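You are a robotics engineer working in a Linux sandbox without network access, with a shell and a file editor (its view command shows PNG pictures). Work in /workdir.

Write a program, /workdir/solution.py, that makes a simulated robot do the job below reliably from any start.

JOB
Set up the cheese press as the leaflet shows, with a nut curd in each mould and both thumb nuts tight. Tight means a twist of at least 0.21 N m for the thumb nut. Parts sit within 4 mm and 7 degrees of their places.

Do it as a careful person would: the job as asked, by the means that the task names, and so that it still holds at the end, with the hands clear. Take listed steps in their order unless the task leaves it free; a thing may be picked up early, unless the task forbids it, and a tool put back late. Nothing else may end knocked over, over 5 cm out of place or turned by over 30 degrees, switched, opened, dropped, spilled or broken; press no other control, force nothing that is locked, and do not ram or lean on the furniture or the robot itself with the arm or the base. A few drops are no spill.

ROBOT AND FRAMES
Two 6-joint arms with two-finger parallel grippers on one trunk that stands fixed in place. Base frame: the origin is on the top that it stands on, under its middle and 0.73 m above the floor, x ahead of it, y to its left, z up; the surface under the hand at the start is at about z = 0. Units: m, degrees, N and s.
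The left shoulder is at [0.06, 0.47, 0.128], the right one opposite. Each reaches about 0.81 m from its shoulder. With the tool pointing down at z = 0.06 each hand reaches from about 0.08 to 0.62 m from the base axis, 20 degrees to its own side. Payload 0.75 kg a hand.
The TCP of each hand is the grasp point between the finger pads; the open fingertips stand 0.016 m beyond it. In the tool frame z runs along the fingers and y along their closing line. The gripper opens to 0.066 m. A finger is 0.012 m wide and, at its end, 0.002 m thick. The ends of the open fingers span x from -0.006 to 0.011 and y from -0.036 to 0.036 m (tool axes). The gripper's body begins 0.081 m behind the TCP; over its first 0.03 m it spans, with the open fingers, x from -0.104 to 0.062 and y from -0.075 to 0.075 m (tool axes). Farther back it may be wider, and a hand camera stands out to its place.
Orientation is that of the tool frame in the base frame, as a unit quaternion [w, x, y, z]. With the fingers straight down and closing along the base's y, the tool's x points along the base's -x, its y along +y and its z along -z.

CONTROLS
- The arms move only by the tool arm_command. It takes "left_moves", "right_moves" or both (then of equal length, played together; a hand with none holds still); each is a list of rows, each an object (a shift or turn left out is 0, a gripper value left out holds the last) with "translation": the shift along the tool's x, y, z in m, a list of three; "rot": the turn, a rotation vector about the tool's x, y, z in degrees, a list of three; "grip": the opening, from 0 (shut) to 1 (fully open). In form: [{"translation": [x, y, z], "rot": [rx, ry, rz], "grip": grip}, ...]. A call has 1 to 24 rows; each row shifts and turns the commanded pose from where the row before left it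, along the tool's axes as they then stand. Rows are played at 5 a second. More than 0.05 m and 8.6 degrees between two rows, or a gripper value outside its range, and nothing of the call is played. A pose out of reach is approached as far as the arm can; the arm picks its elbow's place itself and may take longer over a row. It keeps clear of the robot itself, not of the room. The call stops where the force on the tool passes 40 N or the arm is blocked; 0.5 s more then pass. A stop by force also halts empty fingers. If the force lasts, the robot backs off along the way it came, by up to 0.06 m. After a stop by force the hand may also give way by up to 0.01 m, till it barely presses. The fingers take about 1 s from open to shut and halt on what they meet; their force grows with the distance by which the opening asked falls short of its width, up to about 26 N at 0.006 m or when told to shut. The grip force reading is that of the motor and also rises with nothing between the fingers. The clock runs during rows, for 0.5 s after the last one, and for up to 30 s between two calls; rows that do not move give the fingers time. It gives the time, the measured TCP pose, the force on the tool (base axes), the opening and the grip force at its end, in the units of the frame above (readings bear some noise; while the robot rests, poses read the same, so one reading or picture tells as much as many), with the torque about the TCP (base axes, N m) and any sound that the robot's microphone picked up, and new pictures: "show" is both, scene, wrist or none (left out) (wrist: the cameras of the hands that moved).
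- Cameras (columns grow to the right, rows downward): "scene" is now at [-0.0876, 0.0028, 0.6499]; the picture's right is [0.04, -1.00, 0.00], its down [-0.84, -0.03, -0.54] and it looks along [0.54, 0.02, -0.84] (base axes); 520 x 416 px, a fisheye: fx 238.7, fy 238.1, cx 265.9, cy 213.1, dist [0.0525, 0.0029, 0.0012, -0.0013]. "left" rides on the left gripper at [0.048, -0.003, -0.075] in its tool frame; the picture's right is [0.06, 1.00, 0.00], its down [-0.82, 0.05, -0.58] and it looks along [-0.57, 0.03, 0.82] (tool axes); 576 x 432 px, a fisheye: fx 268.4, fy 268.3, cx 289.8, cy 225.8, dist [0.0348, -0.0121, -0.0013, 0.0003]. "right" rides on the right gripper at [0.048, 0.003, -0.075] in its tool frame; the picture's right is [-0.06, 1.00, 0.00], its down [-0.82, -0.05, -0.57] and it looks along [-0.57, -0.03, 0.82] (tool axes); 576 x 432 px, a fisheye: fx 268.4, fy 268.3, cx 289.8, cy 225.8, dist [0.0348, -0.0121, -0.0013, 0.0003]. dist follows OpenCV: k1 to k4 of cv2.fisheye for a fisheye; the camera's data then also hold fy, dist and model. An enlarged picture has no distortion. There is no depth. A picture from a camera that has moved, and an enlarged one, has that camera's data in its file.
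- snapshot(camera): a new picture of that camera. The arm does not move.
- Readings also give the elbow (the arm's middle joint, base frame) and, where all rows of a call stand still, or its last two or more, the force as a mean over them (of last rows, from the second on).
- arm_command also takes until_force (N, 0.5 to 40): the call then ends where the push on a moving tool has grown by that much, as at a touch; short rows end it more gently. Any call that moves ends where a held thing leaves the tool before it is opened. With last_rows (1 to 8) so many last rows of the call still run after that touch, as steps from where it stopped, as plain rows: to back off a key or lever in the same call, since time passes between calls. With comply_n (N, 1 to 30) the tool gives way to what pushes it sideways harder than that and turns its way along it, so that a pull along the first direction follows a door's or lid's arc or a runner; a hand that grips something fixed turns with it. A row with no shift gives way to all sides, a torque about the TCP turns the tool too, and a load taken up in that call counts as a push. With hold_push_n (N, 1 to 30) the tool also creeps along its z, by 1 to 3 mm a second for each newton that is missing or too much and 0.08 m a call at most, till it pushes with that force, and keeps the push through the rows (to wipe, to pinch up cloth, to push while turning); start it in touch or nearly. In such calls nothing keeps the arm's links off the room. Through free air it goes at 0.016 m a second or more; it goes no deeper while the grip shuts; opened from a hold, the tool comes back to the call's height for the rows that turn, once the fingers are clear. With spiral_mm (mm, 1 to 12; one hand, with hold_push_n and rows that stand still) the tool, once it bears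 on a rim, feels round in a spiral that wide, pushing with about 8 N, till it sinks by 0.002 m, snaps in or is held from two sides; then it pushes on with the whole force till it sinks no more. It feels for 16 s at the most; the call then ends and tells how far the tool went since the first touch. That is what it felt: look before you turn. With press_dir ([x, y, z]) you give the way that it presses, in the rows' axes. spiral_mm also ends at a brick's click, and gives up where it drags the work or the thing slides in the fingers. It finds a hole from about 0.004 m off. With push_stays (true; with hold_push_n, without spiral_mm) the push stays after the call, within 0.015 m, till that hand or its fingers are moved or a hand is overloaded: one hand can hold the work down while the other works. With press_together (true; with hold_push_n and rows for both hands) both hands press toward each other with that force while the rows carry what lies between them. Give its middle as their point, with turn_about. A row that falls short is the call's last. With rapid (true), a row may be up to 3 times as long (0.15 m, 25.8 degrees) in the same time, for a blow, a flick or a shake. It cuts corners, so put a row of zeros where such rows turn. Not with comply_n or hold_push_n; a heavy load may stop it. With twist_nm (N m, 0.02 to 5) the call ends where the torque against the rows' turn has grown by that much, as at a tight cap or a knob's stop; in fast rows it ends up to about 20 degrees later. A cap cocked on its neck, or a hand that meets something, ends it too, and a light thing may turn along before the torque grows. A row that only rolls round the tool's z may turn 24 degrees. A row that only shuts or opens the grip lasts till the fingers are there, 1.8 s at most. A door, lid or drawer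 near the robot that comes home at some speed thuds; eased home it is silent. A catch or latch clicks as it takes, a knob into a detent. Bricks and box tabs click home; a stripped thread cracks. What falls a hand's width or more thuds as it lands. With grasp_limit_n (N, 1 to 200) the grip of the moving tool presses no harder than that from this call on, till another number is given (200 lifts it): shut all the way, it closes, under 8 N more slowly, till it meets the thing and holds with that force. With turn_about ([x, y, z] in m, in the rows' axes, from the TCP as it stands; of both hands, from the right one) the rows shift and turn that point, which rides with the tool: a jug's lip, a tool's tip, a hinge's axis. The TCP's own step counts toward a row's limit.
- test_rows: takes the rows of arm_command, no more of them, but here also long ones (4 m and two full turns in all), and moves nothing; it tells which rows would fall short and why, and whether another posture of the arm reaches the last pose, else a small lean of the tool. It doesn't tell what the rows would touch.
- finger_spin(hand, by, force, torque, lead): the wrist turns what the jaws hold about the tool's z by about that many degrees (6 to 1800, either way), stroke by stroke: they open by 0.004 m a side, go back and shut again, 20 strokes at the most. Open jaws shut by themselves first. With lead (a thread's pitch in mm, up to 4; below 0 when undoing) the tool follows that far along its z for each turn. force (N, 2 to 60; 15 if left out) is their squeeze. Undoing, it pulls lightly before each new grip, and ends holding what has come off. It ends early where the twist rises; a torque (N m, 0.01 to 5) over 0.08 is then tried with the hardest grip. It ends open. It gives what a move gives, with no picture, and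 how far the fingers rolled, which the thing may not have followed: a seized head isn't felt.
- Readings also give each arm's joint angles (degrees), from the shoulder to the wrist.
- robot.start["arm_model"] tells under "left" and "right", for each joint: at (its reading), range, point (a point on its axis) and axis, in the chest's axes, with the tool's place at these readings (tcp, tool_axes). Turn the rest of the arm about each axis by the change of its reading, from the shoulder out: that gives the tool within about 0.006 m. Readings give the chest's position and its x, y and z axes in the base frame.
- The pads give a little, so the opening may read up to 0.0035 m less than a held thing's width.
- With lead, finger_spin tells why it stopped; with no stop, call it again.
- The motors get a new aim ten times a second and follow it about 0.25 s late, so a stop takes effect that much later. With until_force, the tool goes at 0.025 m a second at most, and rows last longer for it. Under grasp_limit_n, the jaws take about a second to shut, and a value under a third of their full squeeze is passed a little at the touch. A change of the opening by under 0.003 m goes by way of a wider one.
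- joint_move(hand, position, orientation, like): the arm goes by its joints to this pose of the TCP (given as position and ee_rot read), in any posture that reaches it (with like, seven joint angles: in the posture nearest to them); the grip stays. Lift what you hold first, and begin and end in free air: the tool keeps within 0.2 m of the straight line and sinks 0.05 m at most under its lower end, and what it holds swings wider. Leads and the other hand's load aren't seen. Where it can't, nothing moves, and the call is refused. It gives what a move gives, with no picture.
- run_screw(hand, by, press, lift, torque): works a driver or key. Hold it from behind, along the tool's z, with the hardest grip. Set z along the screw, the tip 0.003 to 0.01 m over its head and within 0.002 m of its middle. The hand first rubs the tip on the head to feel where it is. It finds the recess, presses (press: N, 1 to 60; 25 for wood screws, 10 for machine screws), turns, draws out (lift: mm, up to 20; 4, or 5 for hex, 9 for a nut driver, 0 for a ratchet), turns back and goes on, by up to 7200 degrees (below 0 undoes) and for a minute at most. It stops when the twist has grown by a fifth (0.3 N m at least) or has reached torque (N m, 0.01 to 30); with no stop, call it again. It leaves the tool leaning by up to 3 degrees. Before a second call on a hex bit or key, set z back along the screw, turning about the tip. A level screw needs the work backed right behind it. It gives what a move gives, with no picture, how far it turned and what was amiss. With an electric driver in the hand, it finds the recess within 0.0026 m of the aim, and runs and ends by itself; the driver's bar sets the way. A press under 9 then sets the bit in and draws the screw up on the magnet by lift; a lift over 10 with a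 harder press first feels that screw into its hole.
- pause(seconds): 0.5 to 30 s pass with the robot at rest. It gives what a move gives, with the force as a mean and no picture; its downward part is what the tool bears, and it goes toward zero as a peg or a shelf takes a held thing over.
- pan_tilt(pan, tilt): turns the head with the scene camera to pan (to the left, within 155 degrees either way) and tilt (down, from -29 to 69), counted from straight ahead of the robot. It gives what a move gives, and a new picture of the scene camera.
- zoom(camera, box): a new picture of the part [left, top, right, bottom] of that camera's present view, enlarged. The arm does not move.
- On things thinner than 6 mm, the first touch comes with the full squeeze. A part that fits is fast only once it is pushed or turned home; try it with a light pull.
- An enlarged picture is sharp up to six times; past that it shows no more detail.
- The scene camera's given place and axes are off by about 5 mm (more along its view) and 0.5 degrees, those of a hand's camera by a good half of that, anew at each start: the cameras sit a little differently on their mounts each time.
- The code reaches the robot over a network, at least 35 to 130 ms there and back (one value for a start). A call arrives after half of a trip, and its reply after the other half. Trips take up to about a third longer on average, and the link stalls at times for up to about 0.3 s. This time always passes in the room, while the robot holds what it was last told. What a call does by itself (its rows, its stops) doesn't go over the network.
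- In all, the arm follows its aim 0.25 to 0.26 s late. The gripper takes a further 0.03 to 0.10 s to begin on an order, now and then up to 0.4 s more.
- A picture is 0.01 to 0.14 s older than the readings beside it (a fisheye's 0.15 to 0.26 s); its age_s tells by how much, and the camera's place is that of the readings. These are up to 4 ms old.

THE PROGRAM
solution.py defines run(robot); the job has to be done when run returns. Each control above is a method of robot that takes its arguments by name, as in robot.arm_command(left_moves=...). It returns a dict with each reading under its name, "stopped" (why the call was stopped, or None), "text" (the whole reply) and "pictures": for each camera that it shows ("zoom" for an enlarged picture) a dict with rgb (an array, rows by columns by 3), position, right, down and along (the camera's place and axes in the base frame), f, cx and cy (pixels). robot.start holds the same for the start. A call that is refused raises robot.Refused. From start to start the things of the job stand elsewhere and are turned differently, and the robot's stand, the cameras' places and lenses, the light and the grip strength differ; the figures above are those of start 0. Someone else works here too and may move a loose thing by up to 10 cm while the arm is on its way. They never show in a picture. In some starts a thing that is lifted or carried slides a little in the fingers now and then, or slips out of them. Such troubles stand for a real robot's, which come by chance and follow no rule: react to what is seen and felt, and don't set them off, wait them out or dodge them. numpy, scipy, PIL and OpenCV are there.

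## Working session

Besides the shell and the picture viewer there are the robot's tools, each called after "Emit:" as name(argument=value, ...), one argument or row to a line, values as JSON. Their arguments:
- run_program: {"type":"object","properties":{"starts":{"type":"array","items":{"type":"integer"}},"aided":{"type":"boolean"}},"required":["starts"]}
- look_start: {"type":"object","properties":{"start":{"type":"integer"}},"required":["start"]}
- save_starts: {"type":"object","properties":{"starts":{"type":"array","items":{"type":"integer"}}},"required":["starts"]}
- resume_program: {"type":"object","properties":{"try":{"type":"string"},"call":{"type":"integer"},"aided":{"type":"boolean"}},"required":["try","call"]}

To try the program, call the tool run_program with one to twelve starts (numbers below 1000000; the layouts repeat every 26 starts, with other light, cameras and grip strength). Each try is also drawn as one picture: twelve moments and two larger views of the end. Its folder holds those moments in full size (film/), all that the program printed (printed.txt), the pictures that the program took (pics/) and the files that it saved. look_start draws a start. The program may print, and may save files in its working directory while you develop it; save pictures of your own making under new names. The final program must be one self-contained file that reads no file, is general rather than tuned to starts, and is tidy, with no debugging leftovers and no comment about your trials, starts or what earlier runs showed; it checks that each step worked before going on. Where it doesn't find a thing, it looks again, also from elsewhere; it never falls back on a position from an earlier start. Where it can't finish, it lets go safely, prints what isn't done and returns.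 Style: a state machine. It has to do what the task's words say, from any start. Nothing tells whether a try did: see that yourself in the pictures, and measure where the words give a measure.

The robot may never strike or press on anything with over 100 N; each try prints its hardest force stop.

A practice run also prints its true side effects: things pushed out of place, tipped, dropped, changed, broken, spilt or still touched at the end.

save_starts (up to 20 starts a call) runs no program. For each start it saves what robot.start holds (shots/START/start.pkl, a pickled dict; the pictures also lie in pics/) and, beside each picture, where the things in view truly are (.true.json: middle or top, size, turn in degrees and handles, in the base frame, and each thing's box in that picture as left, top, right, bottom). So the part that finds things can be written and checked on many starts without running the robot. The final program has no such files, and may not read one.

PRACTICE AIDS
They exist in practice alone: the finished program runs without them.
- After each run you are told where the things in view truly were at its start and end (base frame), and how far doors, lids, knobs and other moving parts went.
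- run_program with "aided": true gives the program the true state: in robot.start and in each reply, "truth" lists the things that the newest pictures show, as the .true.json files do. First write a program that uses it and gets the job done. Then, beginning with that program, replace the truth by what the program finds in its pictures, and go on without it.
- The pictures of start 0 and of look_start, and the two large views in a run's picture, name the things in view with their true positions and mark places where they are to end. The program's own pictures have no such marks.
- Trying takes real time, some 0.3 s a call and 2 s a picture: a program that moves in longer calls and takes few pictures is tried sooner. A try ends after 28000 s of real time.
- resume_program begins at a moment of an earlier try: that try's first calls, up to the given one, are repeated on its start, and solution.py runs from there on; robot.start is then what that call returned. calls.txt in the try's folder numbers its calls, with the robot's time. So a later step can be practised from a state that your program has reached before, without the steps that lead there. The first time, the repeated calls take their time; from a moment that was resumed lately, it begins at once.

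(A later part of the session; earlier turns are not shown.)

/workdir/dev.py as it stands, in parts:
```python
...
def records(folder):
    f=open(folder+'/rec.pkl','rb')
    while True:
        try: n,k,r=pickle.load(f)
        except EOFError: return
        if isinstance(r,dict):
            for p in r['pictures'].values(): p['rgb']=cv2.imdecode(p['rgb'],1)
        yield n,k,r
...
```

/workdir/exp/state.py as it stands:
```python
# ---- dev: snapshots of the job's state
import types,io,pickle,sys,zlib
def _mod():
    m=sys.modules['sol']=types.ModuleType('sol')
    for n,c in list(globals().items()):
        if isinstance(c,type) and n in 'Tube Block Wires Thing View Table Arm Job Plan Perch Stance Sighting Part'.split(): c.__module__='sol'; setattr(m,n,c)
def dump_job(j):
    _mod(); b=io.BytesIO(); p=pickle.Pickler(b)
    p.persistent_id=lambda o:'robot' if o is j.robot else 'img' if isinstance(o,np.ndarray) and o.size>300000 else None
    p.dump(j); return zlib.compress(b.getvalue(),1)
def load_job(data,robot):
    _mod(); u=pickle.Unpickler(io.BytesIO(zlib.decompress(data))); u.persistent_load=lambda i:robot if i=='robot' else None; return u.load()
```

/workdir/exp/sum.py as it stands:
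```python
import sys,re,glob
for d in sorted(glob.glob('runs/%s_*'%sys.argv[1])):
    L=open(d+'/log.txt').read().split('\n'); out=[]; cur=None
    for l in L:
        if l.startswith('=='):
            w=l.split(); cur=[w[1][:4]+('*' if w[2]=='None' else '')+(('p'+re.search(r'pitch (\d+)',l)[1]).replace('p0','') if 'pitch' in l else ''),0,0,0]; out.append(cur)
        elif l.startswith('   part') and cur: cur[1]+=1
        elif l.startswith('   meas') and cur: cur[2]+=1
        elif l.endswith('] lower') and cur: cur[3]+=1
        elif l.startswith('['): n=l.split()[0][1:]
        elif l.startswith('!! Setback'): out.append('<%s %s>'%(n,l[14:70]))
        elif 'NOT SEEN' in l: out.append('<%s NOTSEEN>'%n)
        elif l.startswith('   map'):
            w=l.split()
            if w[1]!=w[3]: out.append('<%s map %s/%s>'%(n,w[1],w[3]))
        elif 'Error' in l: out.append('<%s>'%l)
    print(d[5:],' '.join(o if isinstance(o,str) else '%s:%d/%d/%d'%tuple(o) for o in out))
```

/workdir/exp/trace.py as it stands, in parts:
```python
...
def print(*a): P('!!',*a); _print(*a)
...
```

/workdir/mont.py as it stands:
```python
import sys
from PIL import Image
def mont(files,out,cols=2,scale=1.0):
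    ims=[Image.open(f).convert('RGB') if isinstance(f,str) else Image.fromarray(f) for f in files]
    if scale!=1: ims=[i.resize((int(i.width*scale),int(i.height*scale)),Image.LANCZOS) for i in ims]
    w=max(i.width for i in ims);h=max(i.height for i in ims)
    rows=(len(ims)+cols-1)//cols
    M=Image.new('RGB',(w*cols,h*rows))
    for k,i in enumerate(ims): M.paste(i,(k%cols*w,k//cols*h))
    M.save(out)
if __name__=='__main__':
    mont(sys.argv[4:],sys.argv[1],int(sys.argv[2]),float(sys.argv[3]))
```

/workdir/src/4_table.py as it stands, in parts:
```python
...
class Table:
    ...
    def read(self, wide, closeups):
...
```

Emit:
run_program(
  starts=[26,27,28,29,30,31],
)

```text
start 26: the program ran to its end; ended at 715 s after 562 calls; force stops 0; side effects: none; picture: runs/024_start26/film.png
truly, at the start (base frame, m): press base middle [0.244, -0.188, 0.083], turned -100.0 degrees; drain disc middle [0.209, 0.179, 0.015], turned 125.0 degrees; drain disc middle [0.31, -0.369, 0.015], turned 46.0 degrees; cheese mould middle [0.418, 0.256, 0.035], turned -14.0 degrees; cheese mould middle [0.527, -0.401, 0.025], turned 159.0 degrees; nut curd middle [0.294, 0.003, 0.024], turned -63.0 degrees; nut curd middle [0.204, -0.019, 0.024], turned -178.0 degrees; wooden follower middle [0.373, 0.183, 0.028], turned 84.0 degrees; wooden follower middle [0.207, -0.44, 0.028], turned -165.0 degrees; press spring middle [0.459, -0.044, 0.022], turned 65.0 degrees; press spring middle [0.398, -0.402, 0.022], turned 111.0 degrees; cross bar middle [0.41, -0.067, 0.016], turned 91.0 degrees; thumb nut middle [0.311, 0.247, 0.018], turned -25.0 degrees; thumb nut middle [0.34, -0.474, 0.01], turned -155.0 degrees; green prep board middle [0.342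, -0.102, 0.005], turned -91.0 degrees; leaflet middle [0.624, -0.084, 0.133], turned -90.0 degrees
truly, at the end (base frame, m): press base middle [0.244, -0.188, 0.083], turned -100.0 degrees; cheese mould middle [0.236, -0.228, 0.051], turned -25.0 degrees; cheese mould middle [0.252, -0.148, 0.051], turned 119.0 degrees; wooden follower middle [0.253, -0.148, 0.082], turned 145.0 degrees; wooden follower middle [0.237, -0.228, 0.082], turned -155.0 degrees; press spring middle [0.459, -0.044, 0.022], turned 65.0 degrees; press spring middle [0.398, -0.402, 0.022], turned 111.0 degrees; cross bar middle [0.41, -0.067, 0.016], turned 91.0 degrees; thumb nut middle [0.311, 0.247, 0.018], turned -25.0 degrees; thumb nut middle [0.34, -0.474, 0.01], turned -155.0 degrees; cream cloth middle [0.357, 0.4, 0.009], its own corners [[0.234, 0.305, 0.001], [0.241, 0.456, 0.001], [0.479, 0.5, 0.001], [0.478, 0.34, 0.001]], 43% lying open; red cloth middle [0.339, -0.614, 0.005], its own corners [[0.474, -0.544, 0.001], [0.467, -0.689, 0.001], [0.217, -0.715, 0.001], [0.209, -0.578, 0.001]], 56% lying open; green prep board middle [0.342, -0.101, 0.005], turned -91.0 degrees
Setback in reach: the bar is no longer where it was
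Setback in reach: the bar is no longer where it was
Setback in reach: the bar is no longer where it was
Setback in reach: the bar is no longer where it was
Setback in reach: the bar is no longer where it was
Not done: 1 x bar to be put on the press; 2 x spring to be put on the press; 2 x nut to be put on the press; 2 x nut to be tightened

start 27: the program ran to its end; ended at 529 s after 444 calls; force stops 0; side effects: none; picture: runs/024_start27/film.png
truly, at the start (base frame, m): press base middle [0.347, -0.128, 0.083], turned 90.0 degrees; drain disc middle [0.385, 0.216, 0.015], turned 28.0 degrees; drain disc middle [0.45, -0.435, 0.015], turned 107.0 degrees; cheese mould middle [0.178, 0.028, 0.032], turned 0.0 degrees; cheese mould middle [0.164, -0.258, 0.03], turned -70.0 degrees; nut curd middle [0.179, 0.202, 0.021], turned 90.0 degrees; nut curd middle [0.243, -0.096, 0.024], turned -71.0 degrees; wooden follower middle [0.482, 0.007, 0.028], turned 0.0 degrees; wooden follower middle [0.289, -0.478, 0.026], turned 109.0 degrees; press spring middle [0.324, 0.198, 0.022], turned -58.0 degrees; press spring middle [0.48, -0.292, 0.022], turned -156.0 degrees; cross bar middle [0.425, -0.11, 0.016], turned -90.0 degrees; thumb nut middle [0.273, 0.248, 0.018], turned 138.0 degrees; thumb nut middle [0.546, -0.385, 0.008], turned 5.0 degrees; green prep board middle [0.35, -0.11, 0.005], turned -90.0 degrees; leaflet middle [0.623, -0.11, 0.133], turned -90.0 degrees
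truly, at the end (base frame, m): press base middle [0.347, -0.128, 0.083], turned 90.0 degrees; drain disc middle [0.347, -0.085, 0.031], turned -11.0 degrees; cheese mould middle [0.348, -0.17, 0.051], turned -71.0 degrees; cheese mould middle [0.347, -0.085, 0.051], turned -12.0 degrees; nut curd middle [0.348, -0.083, 0.05], turned -165.0 degrees; nut curd middle [0.348, -0.17, 0.05], turned -40.0 degrees; wooden follower middle [0.346, -0.084, 0.082], turned -161.0 degrees; wooden follower middle [0.349, -0.169, 0.082], turned 77.0 degrees; press spring middle [0.324, 0.198, 0.022], turned -58.0 degrees; press spring middle [0.48, -0.292, 0.022], turned -156.0 degrees; cross bar middle [0.425, -0.11, 0.016], turned -90.0 degrees; thumb nut middle [0.273, 0.248, 0.018], turned 138.0 degrees; thumb nut middle [0.546, -0.385, 0.008], turned 5.0 degrees; cream cloth middle [0.357, 0.4, 0.009], its own corners [[0.234, 0.305, 0.001], [0.241, 0.456, 0.001], [0.479, 0.5, 0.001], [0.478, 0.34, 0.001]], 43% lying open; red cloth middle [0.339, -0.614, 0.005], its own corners [[0.474, -0.544, 0.001], [0.467, -0.689, 0.001], [0.217, -0.715, 0.001], [0.209, -0.578, 0.001]], 56% lying open; green prep board middle [0.35, -0.11, 0.005], turned -90.0 degrees
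Setback in prepare: there is no way to take a bar to the press
Setback in prepare: there is no way to take a bar to the press
Setback in prepare: there is no way to take a bar to the press
Setback in prepare: there is no way to take a bar to the press
Setback in prepare: there is no way to take a bar to the press
Not done: 1 x bar to be put on the press; 2 x spring to be put on the press; 2 x nut to be put on the press; 2 x nut to be tightened

start 28: the program ran to its end; ended at 1096 s after 849 calls; force stops 0; side effects: none; picture: runs/024_start28/film.png
truly, at the start (base frame, m): press base middle [0.298, -0.059, 0.083], turned -91.0 degrees; drain disc middle [0.136, 0.12, 0.005], turned 21.0 degrees; drain disc middle [0.282, -0.338, 0.015], turned 115.0 degrees; cheese mould middle [0.429, 0.157, 0.035], turned 109.0 degrees; cheese mould middle [0.405, -0.406, 0.035], turned 124.0 degrees; nut curd middle [0.349, 0.226, 0.024], turned 14.0 degrees; nut curd middle [0.172, -0.125, 0.021], turned 62.0 degrees; wooden follower middle [0.282, 0.274, 0.028], turned 172.0 degrees; wooden follower middle [0.205, -0.304, 0.028], turned -14.0 degrees; press spring middle [0.289, 0.141, 0.022], turned -127.0 degrees; press spring middle [0.163, -0.016, 0.008], turned -91.0 degrees; cross bar middle [0.418, -0.062, 0.016], turned -91.0 degrees; thumb nut middle [0.497, 0.291, 0.018], turned -75.0 degrees; thumb nut middle [0.47, -0.141, 0.018], turned -3.0 degrees; green prep board middle [0.343, -0.06, 0.005], turned -91.0 degrees; leaflet middle [0.629, -0.019, 0.133], turned -89.0 degrees
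truly, at the end (base frame, m): press base middle [0.298, -0.059, 0.083], turned -91.0 degrees; cheese mould middle [0.296, -0.1, 0.051], turned 127.0 degrees; cheese mould middle [0.298, -0.016, 0.051], turned 114.0 degrees; wooden follower middle [0.298, -0.016, 0.082], turned -179.0 degrees; wooden follower middle [0.296, -0.099, 0.082], turned -14.0 degrees; press spring middle [0.299, 0.04, 0.124], turned -172.0 degrees; press spring middle [0.296, -0.158, 0.124], turned -77.0 degrees; cross bar middle [0.298, -0.059, 0.106], turned -91.0 degrees; thumb nut middle [0.3, 0.041, 0.144], turned -165.0 degrees; thumb nut middle [0.296, -0.159, 0.144], turned 102.0 degrees; cream cloth middle [0.357, 0.45, 0.009], its own corners [[0.234, 0.355, 0.001], [0.241, 0.506, 0.001], [0.479, 0.551, 0.001], [0.478, 0.39, 0.001]], 43% lying open; red cloth middle [0.34, -0.564, 0.005], its own corners [[0.475, -0.494, 0.001], [0.468, -0.639, 0.001], [0.217, -0.665, 0.001], [0.21, -0.528, 0.001]], 56% lying open; green prep board middle [0.343, -0.06, 0.005], turned -91.0 degrees
Setback in reach: the spring is no longer where it was
The press is set up and both thumb nuts are tight.

start 29: the program ran to its end; ended at 1353 s after 1148 calls; force stops 0; side effects: none; picture: runs/024_start29/film.png
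truly, at the start (base frame, m): press base middle [0.238, -0.126, 0.082], turned -170.0 degrees; drain disc middle [0.17, 0.196, 0.01], turned 22.0 degrees; drain disc middle [0.394, -0.349, 0.015], turned 82.0 degrees; cheese mould middle [0.507, 0.353, 0.031], turned -165.0 degrees; cheese mould middle [0.262, 0.021, 0.035], turned -171.0 degrees; nut curd middle [0.36, 0.223, 0.024], turned 135.0 degrees; nut curd middle [0.249, -0.387, 0.02], turned 81.0 degrees; wooden follower middle [0.394, 0.364, 0.024], turned 175.0 degrees; wooden follower middle [0.165, 0.016, 0.018], turned 149.0 degrees; press spring middle [0.171, 0.25, 0.008], turned -90.0 degrees; press spring middle [0.502, -0.08, 0.022], turned 76.0 degrees; cross bar middle [0.463, 0.083, 0.016], turned 98.0 degrees; thumb nut middle [0.286, 0.314, 0.018], turned -92.0 degrees; thumb nut middle [0.377, -0.287, 0.018], turned -122.0 degrees; green prep board middle [0.35, -0.01, 0.005], turned -90.0 degrees; leaflet middle [0.635, -0.013, 0.133], turned -90.0 degrees
truly, at the end (base frame, m): press base middle [0.241, -0.129, 0.082], turned -172.0 degrees; cheese mould middle [0.199, -0.133, 0.049], turned 26.0 degrees; cheese mould middle [0.282, -0.121, 0.05], turned -173.0 degrees; wooden follower middle [0.281, -0.121, 0.081], turned -128.0 degrees; wooden follower middle [0.197, -0.133, 0.08], turned 157.0 degrees; press spring middle [0.338, -0.115, 0.124], turned 96.0 degrees; cross bar middle [0.24, -0.128, 0.105], turned -172.0 degrees; thumb nut middle [0.339, -0.115, 0.144], turned -140.0 degrees; thumb nut middle [0.141, -0.143, 0.141], turned -21.0 degrees; cream cloth middle [0.357, 0.5, 0.009], its own corners [[0.234, 0.405, 0.001], [0.241, 0.556, 0.001], [0.479, 0.6, 0.001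], [0.478, 0.44, 0.001]], 43% lying open; red cloth middle [0.339, -0.514, 0.005], its own corners [[0.474, -0.444, 0.001], [0.467, -0.589, 0.001], [0.217, -0.615, 0.001], [0.209, -0.478, 0.001]], 56% lying open; green prep board middle [0.35, -0.01, 0.005], turned -90.0 degrees
Setback in align: the follower cannot be steered over its place
Setback in reach: the nut is no longer where it was
The press is set up and both thumb nuts are tight.

start 30: the program ran to its end; ended at 973 s after 790 calls; force stops 0; side effects: none; picture: runs/024_start30/film.png
truly, at the start (base frame, m): press base middle [0.305, -0.06, 0.083], turned -90.0 degrees; drain disc middle [0.204, 0.262, 0.015], turned 158.0 degrees; drain disc middle [0.271, -0.344, 0.015], turned 12.0 degrees; cheese mould middle [0.341, 0.288, 0.035], turned 168.0 degrees; cheese mould middle [0.509, -0.428, 0.03], turned -102.0 degrees; nut curd middle [0.421, 0.059, 0.024], turned 27.0 degrees; nut curd middle [0.178, -0.091, 0.021], turned -79.0 degrees; wooden follower middle [0.489, 0.228, 0.028], turned -167.0 degrees; wooden follower middle [0.191, -0.364, 0.028], turned -153.0 degrees; press spring middle [0.167, 0.027, 0.012], turned 131.0 degrees; press spring middle [0.392, -0.417, 0.022], turned -158.0 degrees; cross bar middle [0.42, -0.171, 0.016], turned -105.0 degrees; thumb nut middle [0.262, 0.106, 0.018], turned 71.0 degrees; thumb nut middle [0.242, -0.248, 0.018], turned -91.0 degrees; green prep board middle [0.35, -0.06, 0.005], turned -90.0 degrees; cream cloth middle [0.357, 0.45, 0.009], its own corners [[0.234, 0.355, 0.001], [0.241, 0.506, 0.001], [0.479, 0.55, 0.001], [0.478, 0.39, 0.001]], 43% lying open
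truly, at the end (base frame, m): press base middle [0.305, -0.06, 0.083], turned -90.0 degrees; cheese mould middle [0.307, -0.102, 0.051], turned 177.0 degrees; cheese mould middle [0.309, 0.336, 0.025], turned 168.0 degrees; nut curd middle [0.306, -0.018, 0.05], turned 55.0 degrees; wooden follower middle [0.307, -0.021, 0.082], turned -138.0 degrees; wooden follower middle [0.308, -0.102, 0.082], turned -153.0 degrees; press spring middle [0.305, 0.04, 0.124], turned 120.0 degrees; press spring middle [0.305, -0.159, 0.124], turned -169.0 degrees; cross bar middle [0.305, -0.059, 0.106], turned -90.0 degrees; thumb nut middle [0.306, 0.04, 0.144], turned 169.0 degrees; thumb nut middle [0.305, -0.16, 0.144], turned -2.0 degrees; cream cloth middle [0.357, 0.45, 0.009], its own corners [[0.234, 0.355, 0.001], [0.241, 0.506, 0.001], [0.479, 0.55, 0.001], [0.478, 0.39, 0.001]], 43% lying open; red cloth middle [0.339, -0.564, 0.005], its own corners [[0.474, -0.494, 0.001], [0.467, -0.639, 0.001], [0.217, -0.665, 0.001], [0.209, -0.528, 0.001]], 56% lying open; green prep board middle [0.35, -0.06, 0.005], turned -90.0 degrees
Setback in reach: the curd is no longer where it was
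The press is set up and both thumb nuts are tight.

start 31: the program ran to its end; ended at 1064 s after 873 calls; force stops 0; side effects: none; picture: runs/024_start31/film.png
truly, at the start (base frame, m): press base middle [0.305, -0.01, 0.083], turned -90.0 degrees; drain disc middle [0.192, 0.267, 0.015], turned 69.0 degrees; drain disc middle [0.194, -0.296, 0.015], turned 54.0 degrees; cheese mould middle [0.171, 0.165, 0.031], turned -23.0 degrees; cheese mould middle [0.192, -0.069, 0.035], turned -1.0 degrees; nut curd middle [0.43, 0.163, 0.024], turned -95.0 degrees; nut curd middle [0.435, -0.368, 0.024], turned 165.0 degrees; wooden follower middle [0.352, 0.294, 0.028], turned -120.0 degrees; wooden follower middle [0.281, -0.24, 0.028], turned -75.0 degrees; press spring middle [0.258, 0.363, 0.012], turned 88.0 degrees; press spring middle [0.269, -0.296, 0.022], turned 2.0 degrees; cross bar middle [0.425, -0.01, 0.016], turned -90.0 degrees; thumb nut middle [0.506, 0.329, 0.018], turned 129.0 degrees; thumb nut middle [0.491, -0.049, 0.018], turned 52.0 degrees; green prep board middle [0.35, -0.01, 0.005], turned -90.0 degrees; cream cloth middle [0.357, 0.5, 0.009], its own corners [[0.234, 0.405, 0.001], [0.241, 0.556, 0.001], [0.479, 0.6, 0.001], [0.478, 0.44, 0.001]], 43% lying open
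truly, at the end (base frame, m): press base middle [0.305, -0.01, 0.083], turned -90.0 degrees; cheese mould middle [0.306, -0.051, 0.051], turned -123.0 degrees; cheese mould middle [0.307, 0.032, 0.051], turned 19.0 degrees; wooden follower middle [0.307, 0.031, 0.082], turned -99.0 degrees; wooden follower middle [0.306, -0.052, 0.082], turned -75.0 degrees; press spring middle [0.304, 0.09, 0.124], turned 89.0 degrees; press spring middle [0.305, -0.109, 0.124], turned -10.0 degrees; cross bar middle [0.305, -0.011, 0.106], turned -90.0 degrees; thumb nut middle [0.305, 0.09, 0.144], turned 21.0 degrees; thumb nut middle [0.305, -0.11, 0.144], turned 164.0 degrees; cream cloth middle [0.357, 0.5, 0.009], its own corners [[0.234, 0.405, 0.001], [0.241, 0.556, 0.001], [0.479, 0.6, 0.001], [0.478, 0.44, 0.001]], 43% lying open; red cloth middle [0.339, -0.514, 0.005], its own corners [[0.474, -0.444, 0.001], [0.467, -0.589, 0.001], [0.217, -0.615, 0.001], [0.209, -0.478, 0.001]], 56% lying open; green prep board middle [0.35, -0.01, 0.005], turned -90.0 degrees
Setback in align: the left arm out of reach
Setback in reach: the follower is no longer where it was
The press is set up and both thumb nuts are tight.
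```

```bash
cd /workdir; python3 exp/sum.py 024; sed -n '/== mould/,/== curd/p' runs/024_start30/log.txt | grep -v "^      \(align\|lower\)" | grep "seat\|map\|==\|!!\|search" | cut -c1-330
```

```text
024_start26 disc:4/2/1 disc*:4/2/1 disc:4/2/1 moul:4/2/1 moul*:4/2/1 moul:4/2/1 curd:4/2/1 curd:4/2/1 foll:5/2/1 foll*:4/2/1 foll:4/2/1 bar:2/0/0 <449 reach: the bar is no longer where it was> bar:2/0/0 <472 reach: the bar is no longer where it was> bar:1/0/0 <495 reach: the bar is no longer where it was> bar:2/0/0 <516 reach: the bar is no longer where it was> bar:2/0/0 <539 reach: the bar is no longer where it was>
024_start27 disc:5/2/1 disc*:4/2/1 disc:4/2/1 moul:4/2/1 moul:4/2/1 curd:4/2/1 curdp15:4/6/1 foll:4/2/1 follp15:3/2/1 <388 prepare: there is no way to take a bar to the press> <399 prepare: there is no way to take a bar to the press> <408 prepare: there is no way to take a bar to the press> <417 prepare: there is no way to take a bar to the press> <426 prepare: there is no way to take a bar to the press>
024_start28 disc:5/2/1 disc:6/8/2 moul:4/2/1 moulp15:4/2/1 curd:5/2/1 curd:5/2/1 foll:4/4/1 foll:4/6/1 bar:4/2/1 spri:0/0/0 <434 reach: the spring is no longer where it was> spri:4/4/1 spri*p90:5/2/1 sprip45:4/2/1 nut:4/4/1 nut:8/4/1 perc:5/0/0 perc:4/0/0 perc:0/0/0
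024_start29 disc:5/4/1 discp15:4/2/1 moul:4/2/1 moul*:4/2/1 moul:4/2/1 curd:4/2/1 curdp15:4/4/1 foll:4/2/1 follp15:5/12/1 <351 align: the follower cannot be steered over its place> <382 NOTSEEN> <382 map 5/6> <409 NOTSEEN> foll:5/2/1 bar*:4/2/1 bar:4/12/4 sprip15:4/2/1 sprip45:4/4/2 nut:4/4/1 nut*:1/0/0 <827 reach: the nut is no longer where it was> nut*:4/2/1 nut:9/12/3 perc:4/0/0 perc:5/0/0 perc:0/0/0
024_start30 disc:4/6/1 disc:4/2/1 moul:4/2/1 moulp15:4/4/1 curd:0/0/0 <185 reach: the curd is no longer where it was> curd:4/2/1 curd:4/2/1 foll:4/4/1 foll:4/4/1 bar:4/4/1 spri:4/2/1 spri:4/2/1 nut:4/2/1 nut:9/2/1 perc:5/0/0 perc:4/0/0 perc:0/0/0
024_start31 disc:4/2/1 disc:5/2/1 moul:4/2/1 moul:5/7/2 <156 align: the left arm out of reach> <165 NOTSEEN> <165 map 9/10> <190 NOTSEEN> moul:4/12/2 curd:4/2/1 curd:5/2/1 foll:0/0/0 <361 reach: the follower is no longer where it was> foll:4/2/1 foll:4/6/1 bar:3/2/1 spri:6/2/1 spri:4/2/1 nut:4/2/1 nutp15:8/2/1 perc:4/0/0 perc:4/0/0 perc:0/0/0
== mould ('mould', 1) right cost 0.0 at [ 503.5 -415.3    7.2] tilt 13 pitch 0 x 3 spot None
   seat ('mould', 1) OK base:0.81/503[0.,-0.,0.] ['disc:0.81/30[-0.,,0.3,-0.,]', 'mould:0.77/270[-0.5,0.3,-0.,]', 'col1.00'] [('d1', 41.3, 0.0, 16.0), ('d-1', -41.4, -0.2, 16.0), ('m1', 41.6, 0.5, 16.0)]
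   map 10 of 10 []
== mould ('mould', -1) left cost 3.0 at [338.1 295.7   9.7] tilt 0 pitch 15 x 12 spot None
   seat ('mould', -1) OK base:0.81/477[0.,-0.,0.] ['mould:0.72/201[1.2,-0.5,-0.,]', 'col0.99', 'mould:0.77/270[-0.5,0.2,-0.,]'] [('d-1', -41.5, 0.2, 16.0), ('m1', 41.6, 0.5, 16.0), ('m-1', -42.0, -1.0, 16.0)]
   map 9 of 9 []
== curd ('curd', 1) left cost -0.3 at [417.8  66.5  10.1] tilt 0 pitch 0 x 3 spot None
```

```bash
cd /workdir && sed -n '/== curd/,/== follo/p' runs/024_start30/log.txt | grep -v "^      \(align\|lower\)" | grep "seat\|map\|==\|!!\|search\|meas" | cut -c1-300; cat > exp/pic.py <<'E'
import sys
exec(open('dev.py').read())
d=sys.argv[1]; N=[int(x) for x in sys.argv[4:]]; ims={}
for i,(n,k,r) in enumerate(records(d)):
    if i in N and r['pictures']:
        im=np.ascontiguousarray(list(r['pictures'].values())[0]['rgb']); cv2.putText(im,'%d %s'%(i,k.get('camera','')),(4,16),0,.55,(255,255,0),1); ims[i]=im
    if i>max(N): break
mont([ims[i] for i in N if i in ims],'v/a.png',int(sys.argv[2]),float(sys.argv[3]))
E
grep -n "pan_tilt" runs/024_start30/calls.txt | head -8; python3 exp/pic.py runs/024_start30 3 1 173 185 190 191 192
```

```text
== curd ('curd', 1) left cost -0.3 at [417.8  66.5  10.1] tilt 0 pitch 0 x 3 spot None
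!! Setback in reach: the curd is no longer where it was
   seat None OK base:0.81/475[-0.,-0.,0.] ['disc:0.78/32[-0.1,0.4,-0.,]', 'mould:0.72/201[1.2,-0.5,0.,]', 'mould:0.77/270[-0.5,0.2,-0.,]'] [('d-1', -41.5, 0.2, 16.0), ('m1', 41.6, 0.5, 16.0), ('m-1', -42.0, -1.0, 16.0)]
   map 9 of 9 [('curd', 469, 121, 24, 0)]
== curd ('curd', 1) left cost -0.3 at [468.9 120.8  10. ] tilt 0 pitch 0 x 3 spot None
   meas 217 rel [ 0.3 -1.4 59.3] tilt [ 0. -0.] miss 1.4 held [ 3.3 -0.3 31.4] all:0.79/397[-0.7,0.1,-0.3] curd:0.81/74[-0.1,-0.,,0.2] press:0.75/305[-0.,-0.,,0.3] mould:0.69/88[-0.2,0.,-0.,]
   meas 220 rel [ 0.9  0.1 41.8] tilt [-0.6 -0.3] miss 0.9 held [ 3.3 -0.3 31.4] all:0.78/413[0.,,0.2,-0.,] curd:0.84/74[0.,0.,-0.] press:0.74/315[0.1,0.1,0.6] mould:0.65/86[-0.2,0.1,-0.,]
   seat ('curd', 1) OK base:0.81/473[-0.,-0.,0.] ['mould:0.17/284[-2.6,0.1,-0.,]', 'curd:0.92/39[0.5,1.1,0.,]', 'col0.98'] [('m1', 41.7, 1.0, 16.0), ('m-1', -42.0, -1.0, 16.0), ('c1', 42.8, 0.5, 26.0)]
   map 8 of 8 []
== curd ('curd', -1) right cost 0.1 at [180.5 -85.    8.8] tilt 21 pitch 0 x 3 spot None
   meas 258 rel [ 0.7  0.4 58.4] tilt [ 0.1 -0. ] miss 0.8 held [ 2.6  0.1 31.9] all:0.79/394[-0.4,-0.3,-0.5] curd:0.76/73[-0.1,-0.1,-0.2] press:0.71/295[0.,-0.1,-0.1] mould:0.71/91[-0.1,0.1,-0.,]
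   meas 264 rel [ 0.3  0.2 41.3] tilt [0.1 0.1] miss 0.4 held [ 2.7  0.1 31.8] all:0.77/391[0.2,-0.4,-0.5] curd:0.77/73[-0.,0.,0.] press:0.72/305[0.1,-0.1,-0.7] mould:0.69/92[0.,-0.,0.]
   seat ('curd', -1) OK base:0.82/470[0.,-0.,0.] ['curd:0.73/27[-0.5,-0.,-0.,]', 'col0.94', 'curd:0.93/39[0.5,1.1,0.,]'] [('m-1', -42.5, -1.4, 16.0), ('c1', 42.8, 0.5, 26.0), ('c-1', -42.5, -0.9, 26.0)]
   map 7 of 7 []
== follower ('follower', -1) right cost -0.6 at [ 189.7 -357.9   10. ] tilt 0 pitch 0 x 3 spot None
3:3 8.2 s pan_tilt
57:57 74.1 s pan_tilt
95:95 120.0 s pan_tilt
136:136 170.0 s pan_tilt
177:177 218.0 s pan_tilt
195:195 242.7 s pan_tilt
235:235 301.6 s pan_tilt
277:277 351.6 s pan_tilt
```

View /workdir/v/a.png

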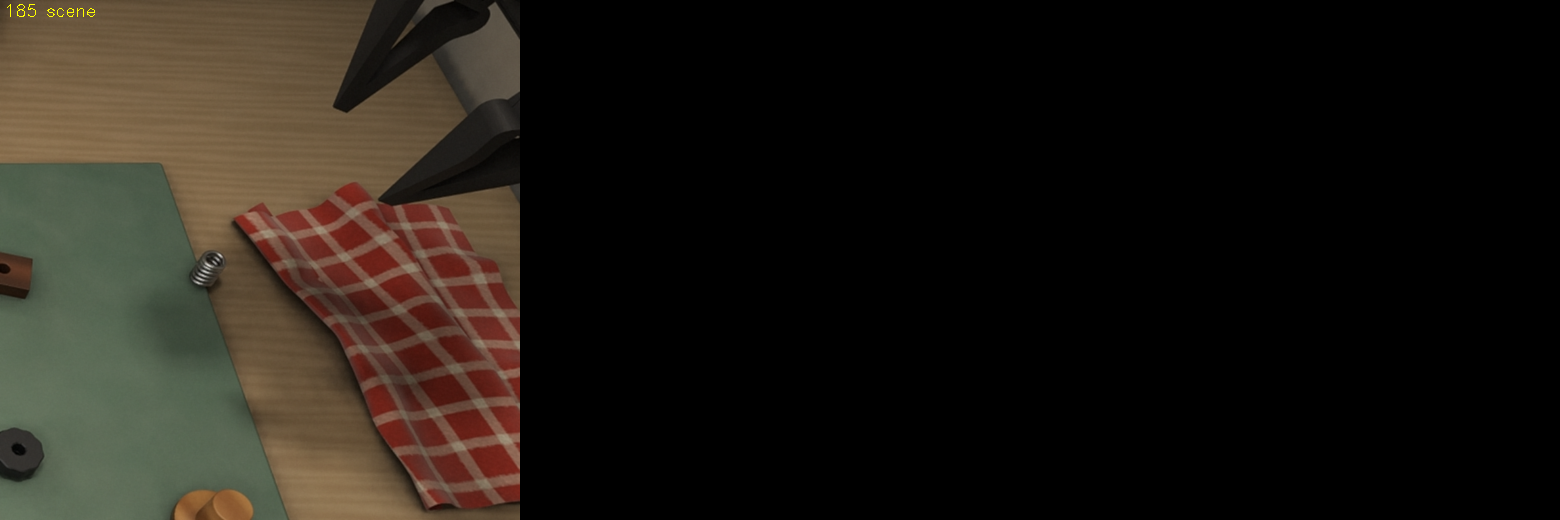

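```bash
cd /workdir && sed -n '/meas 220/,/seat/p' runs/024_start30/log.txt | cut -c1-150; python3 -c "
exec(open('dev.py').read())
for i,(n,k,r) in enumerate(records('runs/024_start30')):
    if 220<i<236 and n=='arm_command': print(i,[x for x in k['left_moves'] if 'grip' in x],len(k['left_moves']),r['left_position'],r['left_width'],r['left_finger_force'],r['left_wrist_force'],[l for l in r['text'].split('\n') if 'sound' in l or 'thud' in l])
    if 264<i<277 and n=='arm_command': print(i,[x for x in k['right_moves'] if 'grip' in x],len(k['right_moves']),r['right_position'],r['right_width'],r['right_finger_force'],r['right_wrist_force'])
    if i>277: break
"; grep -h TEXT runs/024*/log.txt | cut -c1-200
```

```text
   meas 220 rel [ 0.9  0.1 41.8] tilt [-0.6 -0.3] miss 0.9 held [ 3.3 -0.3 31.4] all:0.78/413[0.,,0.2,-0.,] curd:0.84/74[0.,0.,-0.] press:0.74/315[0.1
[220 271s] lower
      lower rel [ 0.3 -0.2 41. ] tilt [-0.6 -0.3] F [2.7, -5.8, 2.2]
      lower rel [ 0.5  0.2 37.5] tilt [-0.7 -0.2] F [2.1, -5.3, 2.0]
      lower rel [ 0.1  0.1 37.3] tilt [-0.6 -0.3] F [2.7, -4.6, 1.7]
      lower rel [-0.3 -0.2 36.3] tilt [-0.6 -0.2] F [1.5, -4.2, 2.9]
      lower rel [ 0.2  0.3 32.5] tilt [-0.6 -0.3] F [1.3, -1.9, 1.8]
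      lower rel [-0.3  0.1 30.5] tilt [-0.6 -0.2] F [2.9, -5.3, 1.5]
      lower rel [-0.6 -0.  30.1] tilt [-0.4 -0.1] F [2.3, -3.6, 1.0]
      lower rel [-0.4  0.1 27.9] tilt [-0.6 -0.2] F [1.9, -3.4, 1.7]
      lower rel [-0.2  0.4 24.5] tilt [-0.6 -0.2] F [2.4, -3.9, 1.7]
[229 280s] release
[230 285s] leave
[231 287s] survey
   seat ('curd', 1) OK base:0.81/473[-0.,-0.,0.] ['mould:0.17/284[-2.6,0.1,-0.,]', 'curd:0.92/39[0.5,1.1,0.,]', 'col0.98'] [('m1', 41.7, 1.0, 16.0), (
221 [] 2 [0.3013, -0.0262, 0.1086] 0.0433 9.8 [2.7, -5.8, 2.2] []
222 [] 2 [0.3009, -0.0261, 0.1051] 0.0433 9.8 [2.1, -5.3, 2.0] []
223 [] 2 [0.301, -0.0264, 0.1049] 0.0433 9.5 [2.7, -4.6, 1.7] []
224 [] 2 [0.3013, -0.0268, 0.1039] 0.0433 10.0 [1.5, -4.2, 2.9] []
225 [] 2 [0.3009, -0.0263, 0.1001] 0.0433 9.5 [1.3, -1.9, 1.8] []
226 [] 2 [0.301, -0.0268, 0.0981] 0.0433 9.9 [2.9, -5.3, 1.5] []
227 [] 2 [0.3011, -0.027, 0.0977] 0.0433 9.9 [2.3, -3.6, 1.0] []
228 [] 2 [0.301, -0.0269, 0.0955] 0.0433 9.9 [1.9, -3.4, 1.7] []
229 [] 2 [0.3007, -0.0267, 0.0921] 0.0431 10.1 [2.4, -3.9, 1.7] []
230 [{'grip': 0.9393939393939393}] 2 [0.3006, -0.0267, 0.092] 0.0455 0.1 [-0.9, 1.6, 2.0] []
231 [] 6 [0.3006, -0.0274, 0.1414] 0.0455 0.0 [-1.6, 4.6, -4.0] []
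232 [] 24 [0.3681, 0.2893, 0.2605] 0.0455 0.0 [5.7, -2.2, 3.1] []
233 [] 8 [0.3112, 0.3729, 0.2516] 0.0455 0.0 [1.0, 0.3, 3.2] []
234 [{'grip': 1.0}] 2 [0.3111, 0.3724, 0.2507] 0.0455 0.0 [-1.1, -0.9, 0.2] []
265 [] 2 [0.3092, -0.1022, 0.1032] 0.0433 9.4 [1.6, 2.2, 2.5]
266 [] 2 [0.3092, -0.1023, 0.1018] 0.0433 10.4 [0.5, 1.7, 2.3]
267 [] 2 [0.3095, -0.1018, 0.0998] 0.0433 10.0 [-0.5, 1.8, 2.5]
268 [] 2 [0.3095, -0.1018, 0.0982] 0.0433 9.5 [1.1, 1.9, 3.2]
269 [] 2 [0.3097, -0.1019, 0.0953] 0.0433 10.1 [1.3, 2.9, 1.7]
270 [] 2 [0.3097, -0.1019, 0.0933] 0.0433 10.3 [0.7, 1.0, 3.0]
271 [] 2 [0.3095, -0.1022, 0.0915] 0.0433 9.8 [1.4, 1.6, 1.5]
272 [{'grip': 0.9393939393939393}] 2 [0.3088, -0.103, 0.091] 0.0622 0.0 [-2.6, -3.0, 2.3]
273 [] 7 [0.3089, -0.1043, 0.1298] 0.0622 0.1 [-1.4, -0.1, -3.3]
      TEXT 334 arm_command ['heard: thud']
      TEXT 162 arm_command ['left hand out of reach, approached as far as the arm can: row 4 (row 4: the arm is stretched; short by 0.004 m and 0.0 degrees)']Traceback (most recent call last):
  File "<string>", line 5, in <module>
    if 264<i<277 and n=='arm_command': print(i,[x for x in k['right_moves'] if 'grip' in x],len(k['right_moves']),r['right_position'],r['right_width'],r['right_finger_force'],r['right_wrist_force'])
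                                                           ~^^^^^^^^^^^^^^^
KeyError: 'right_moves'
```

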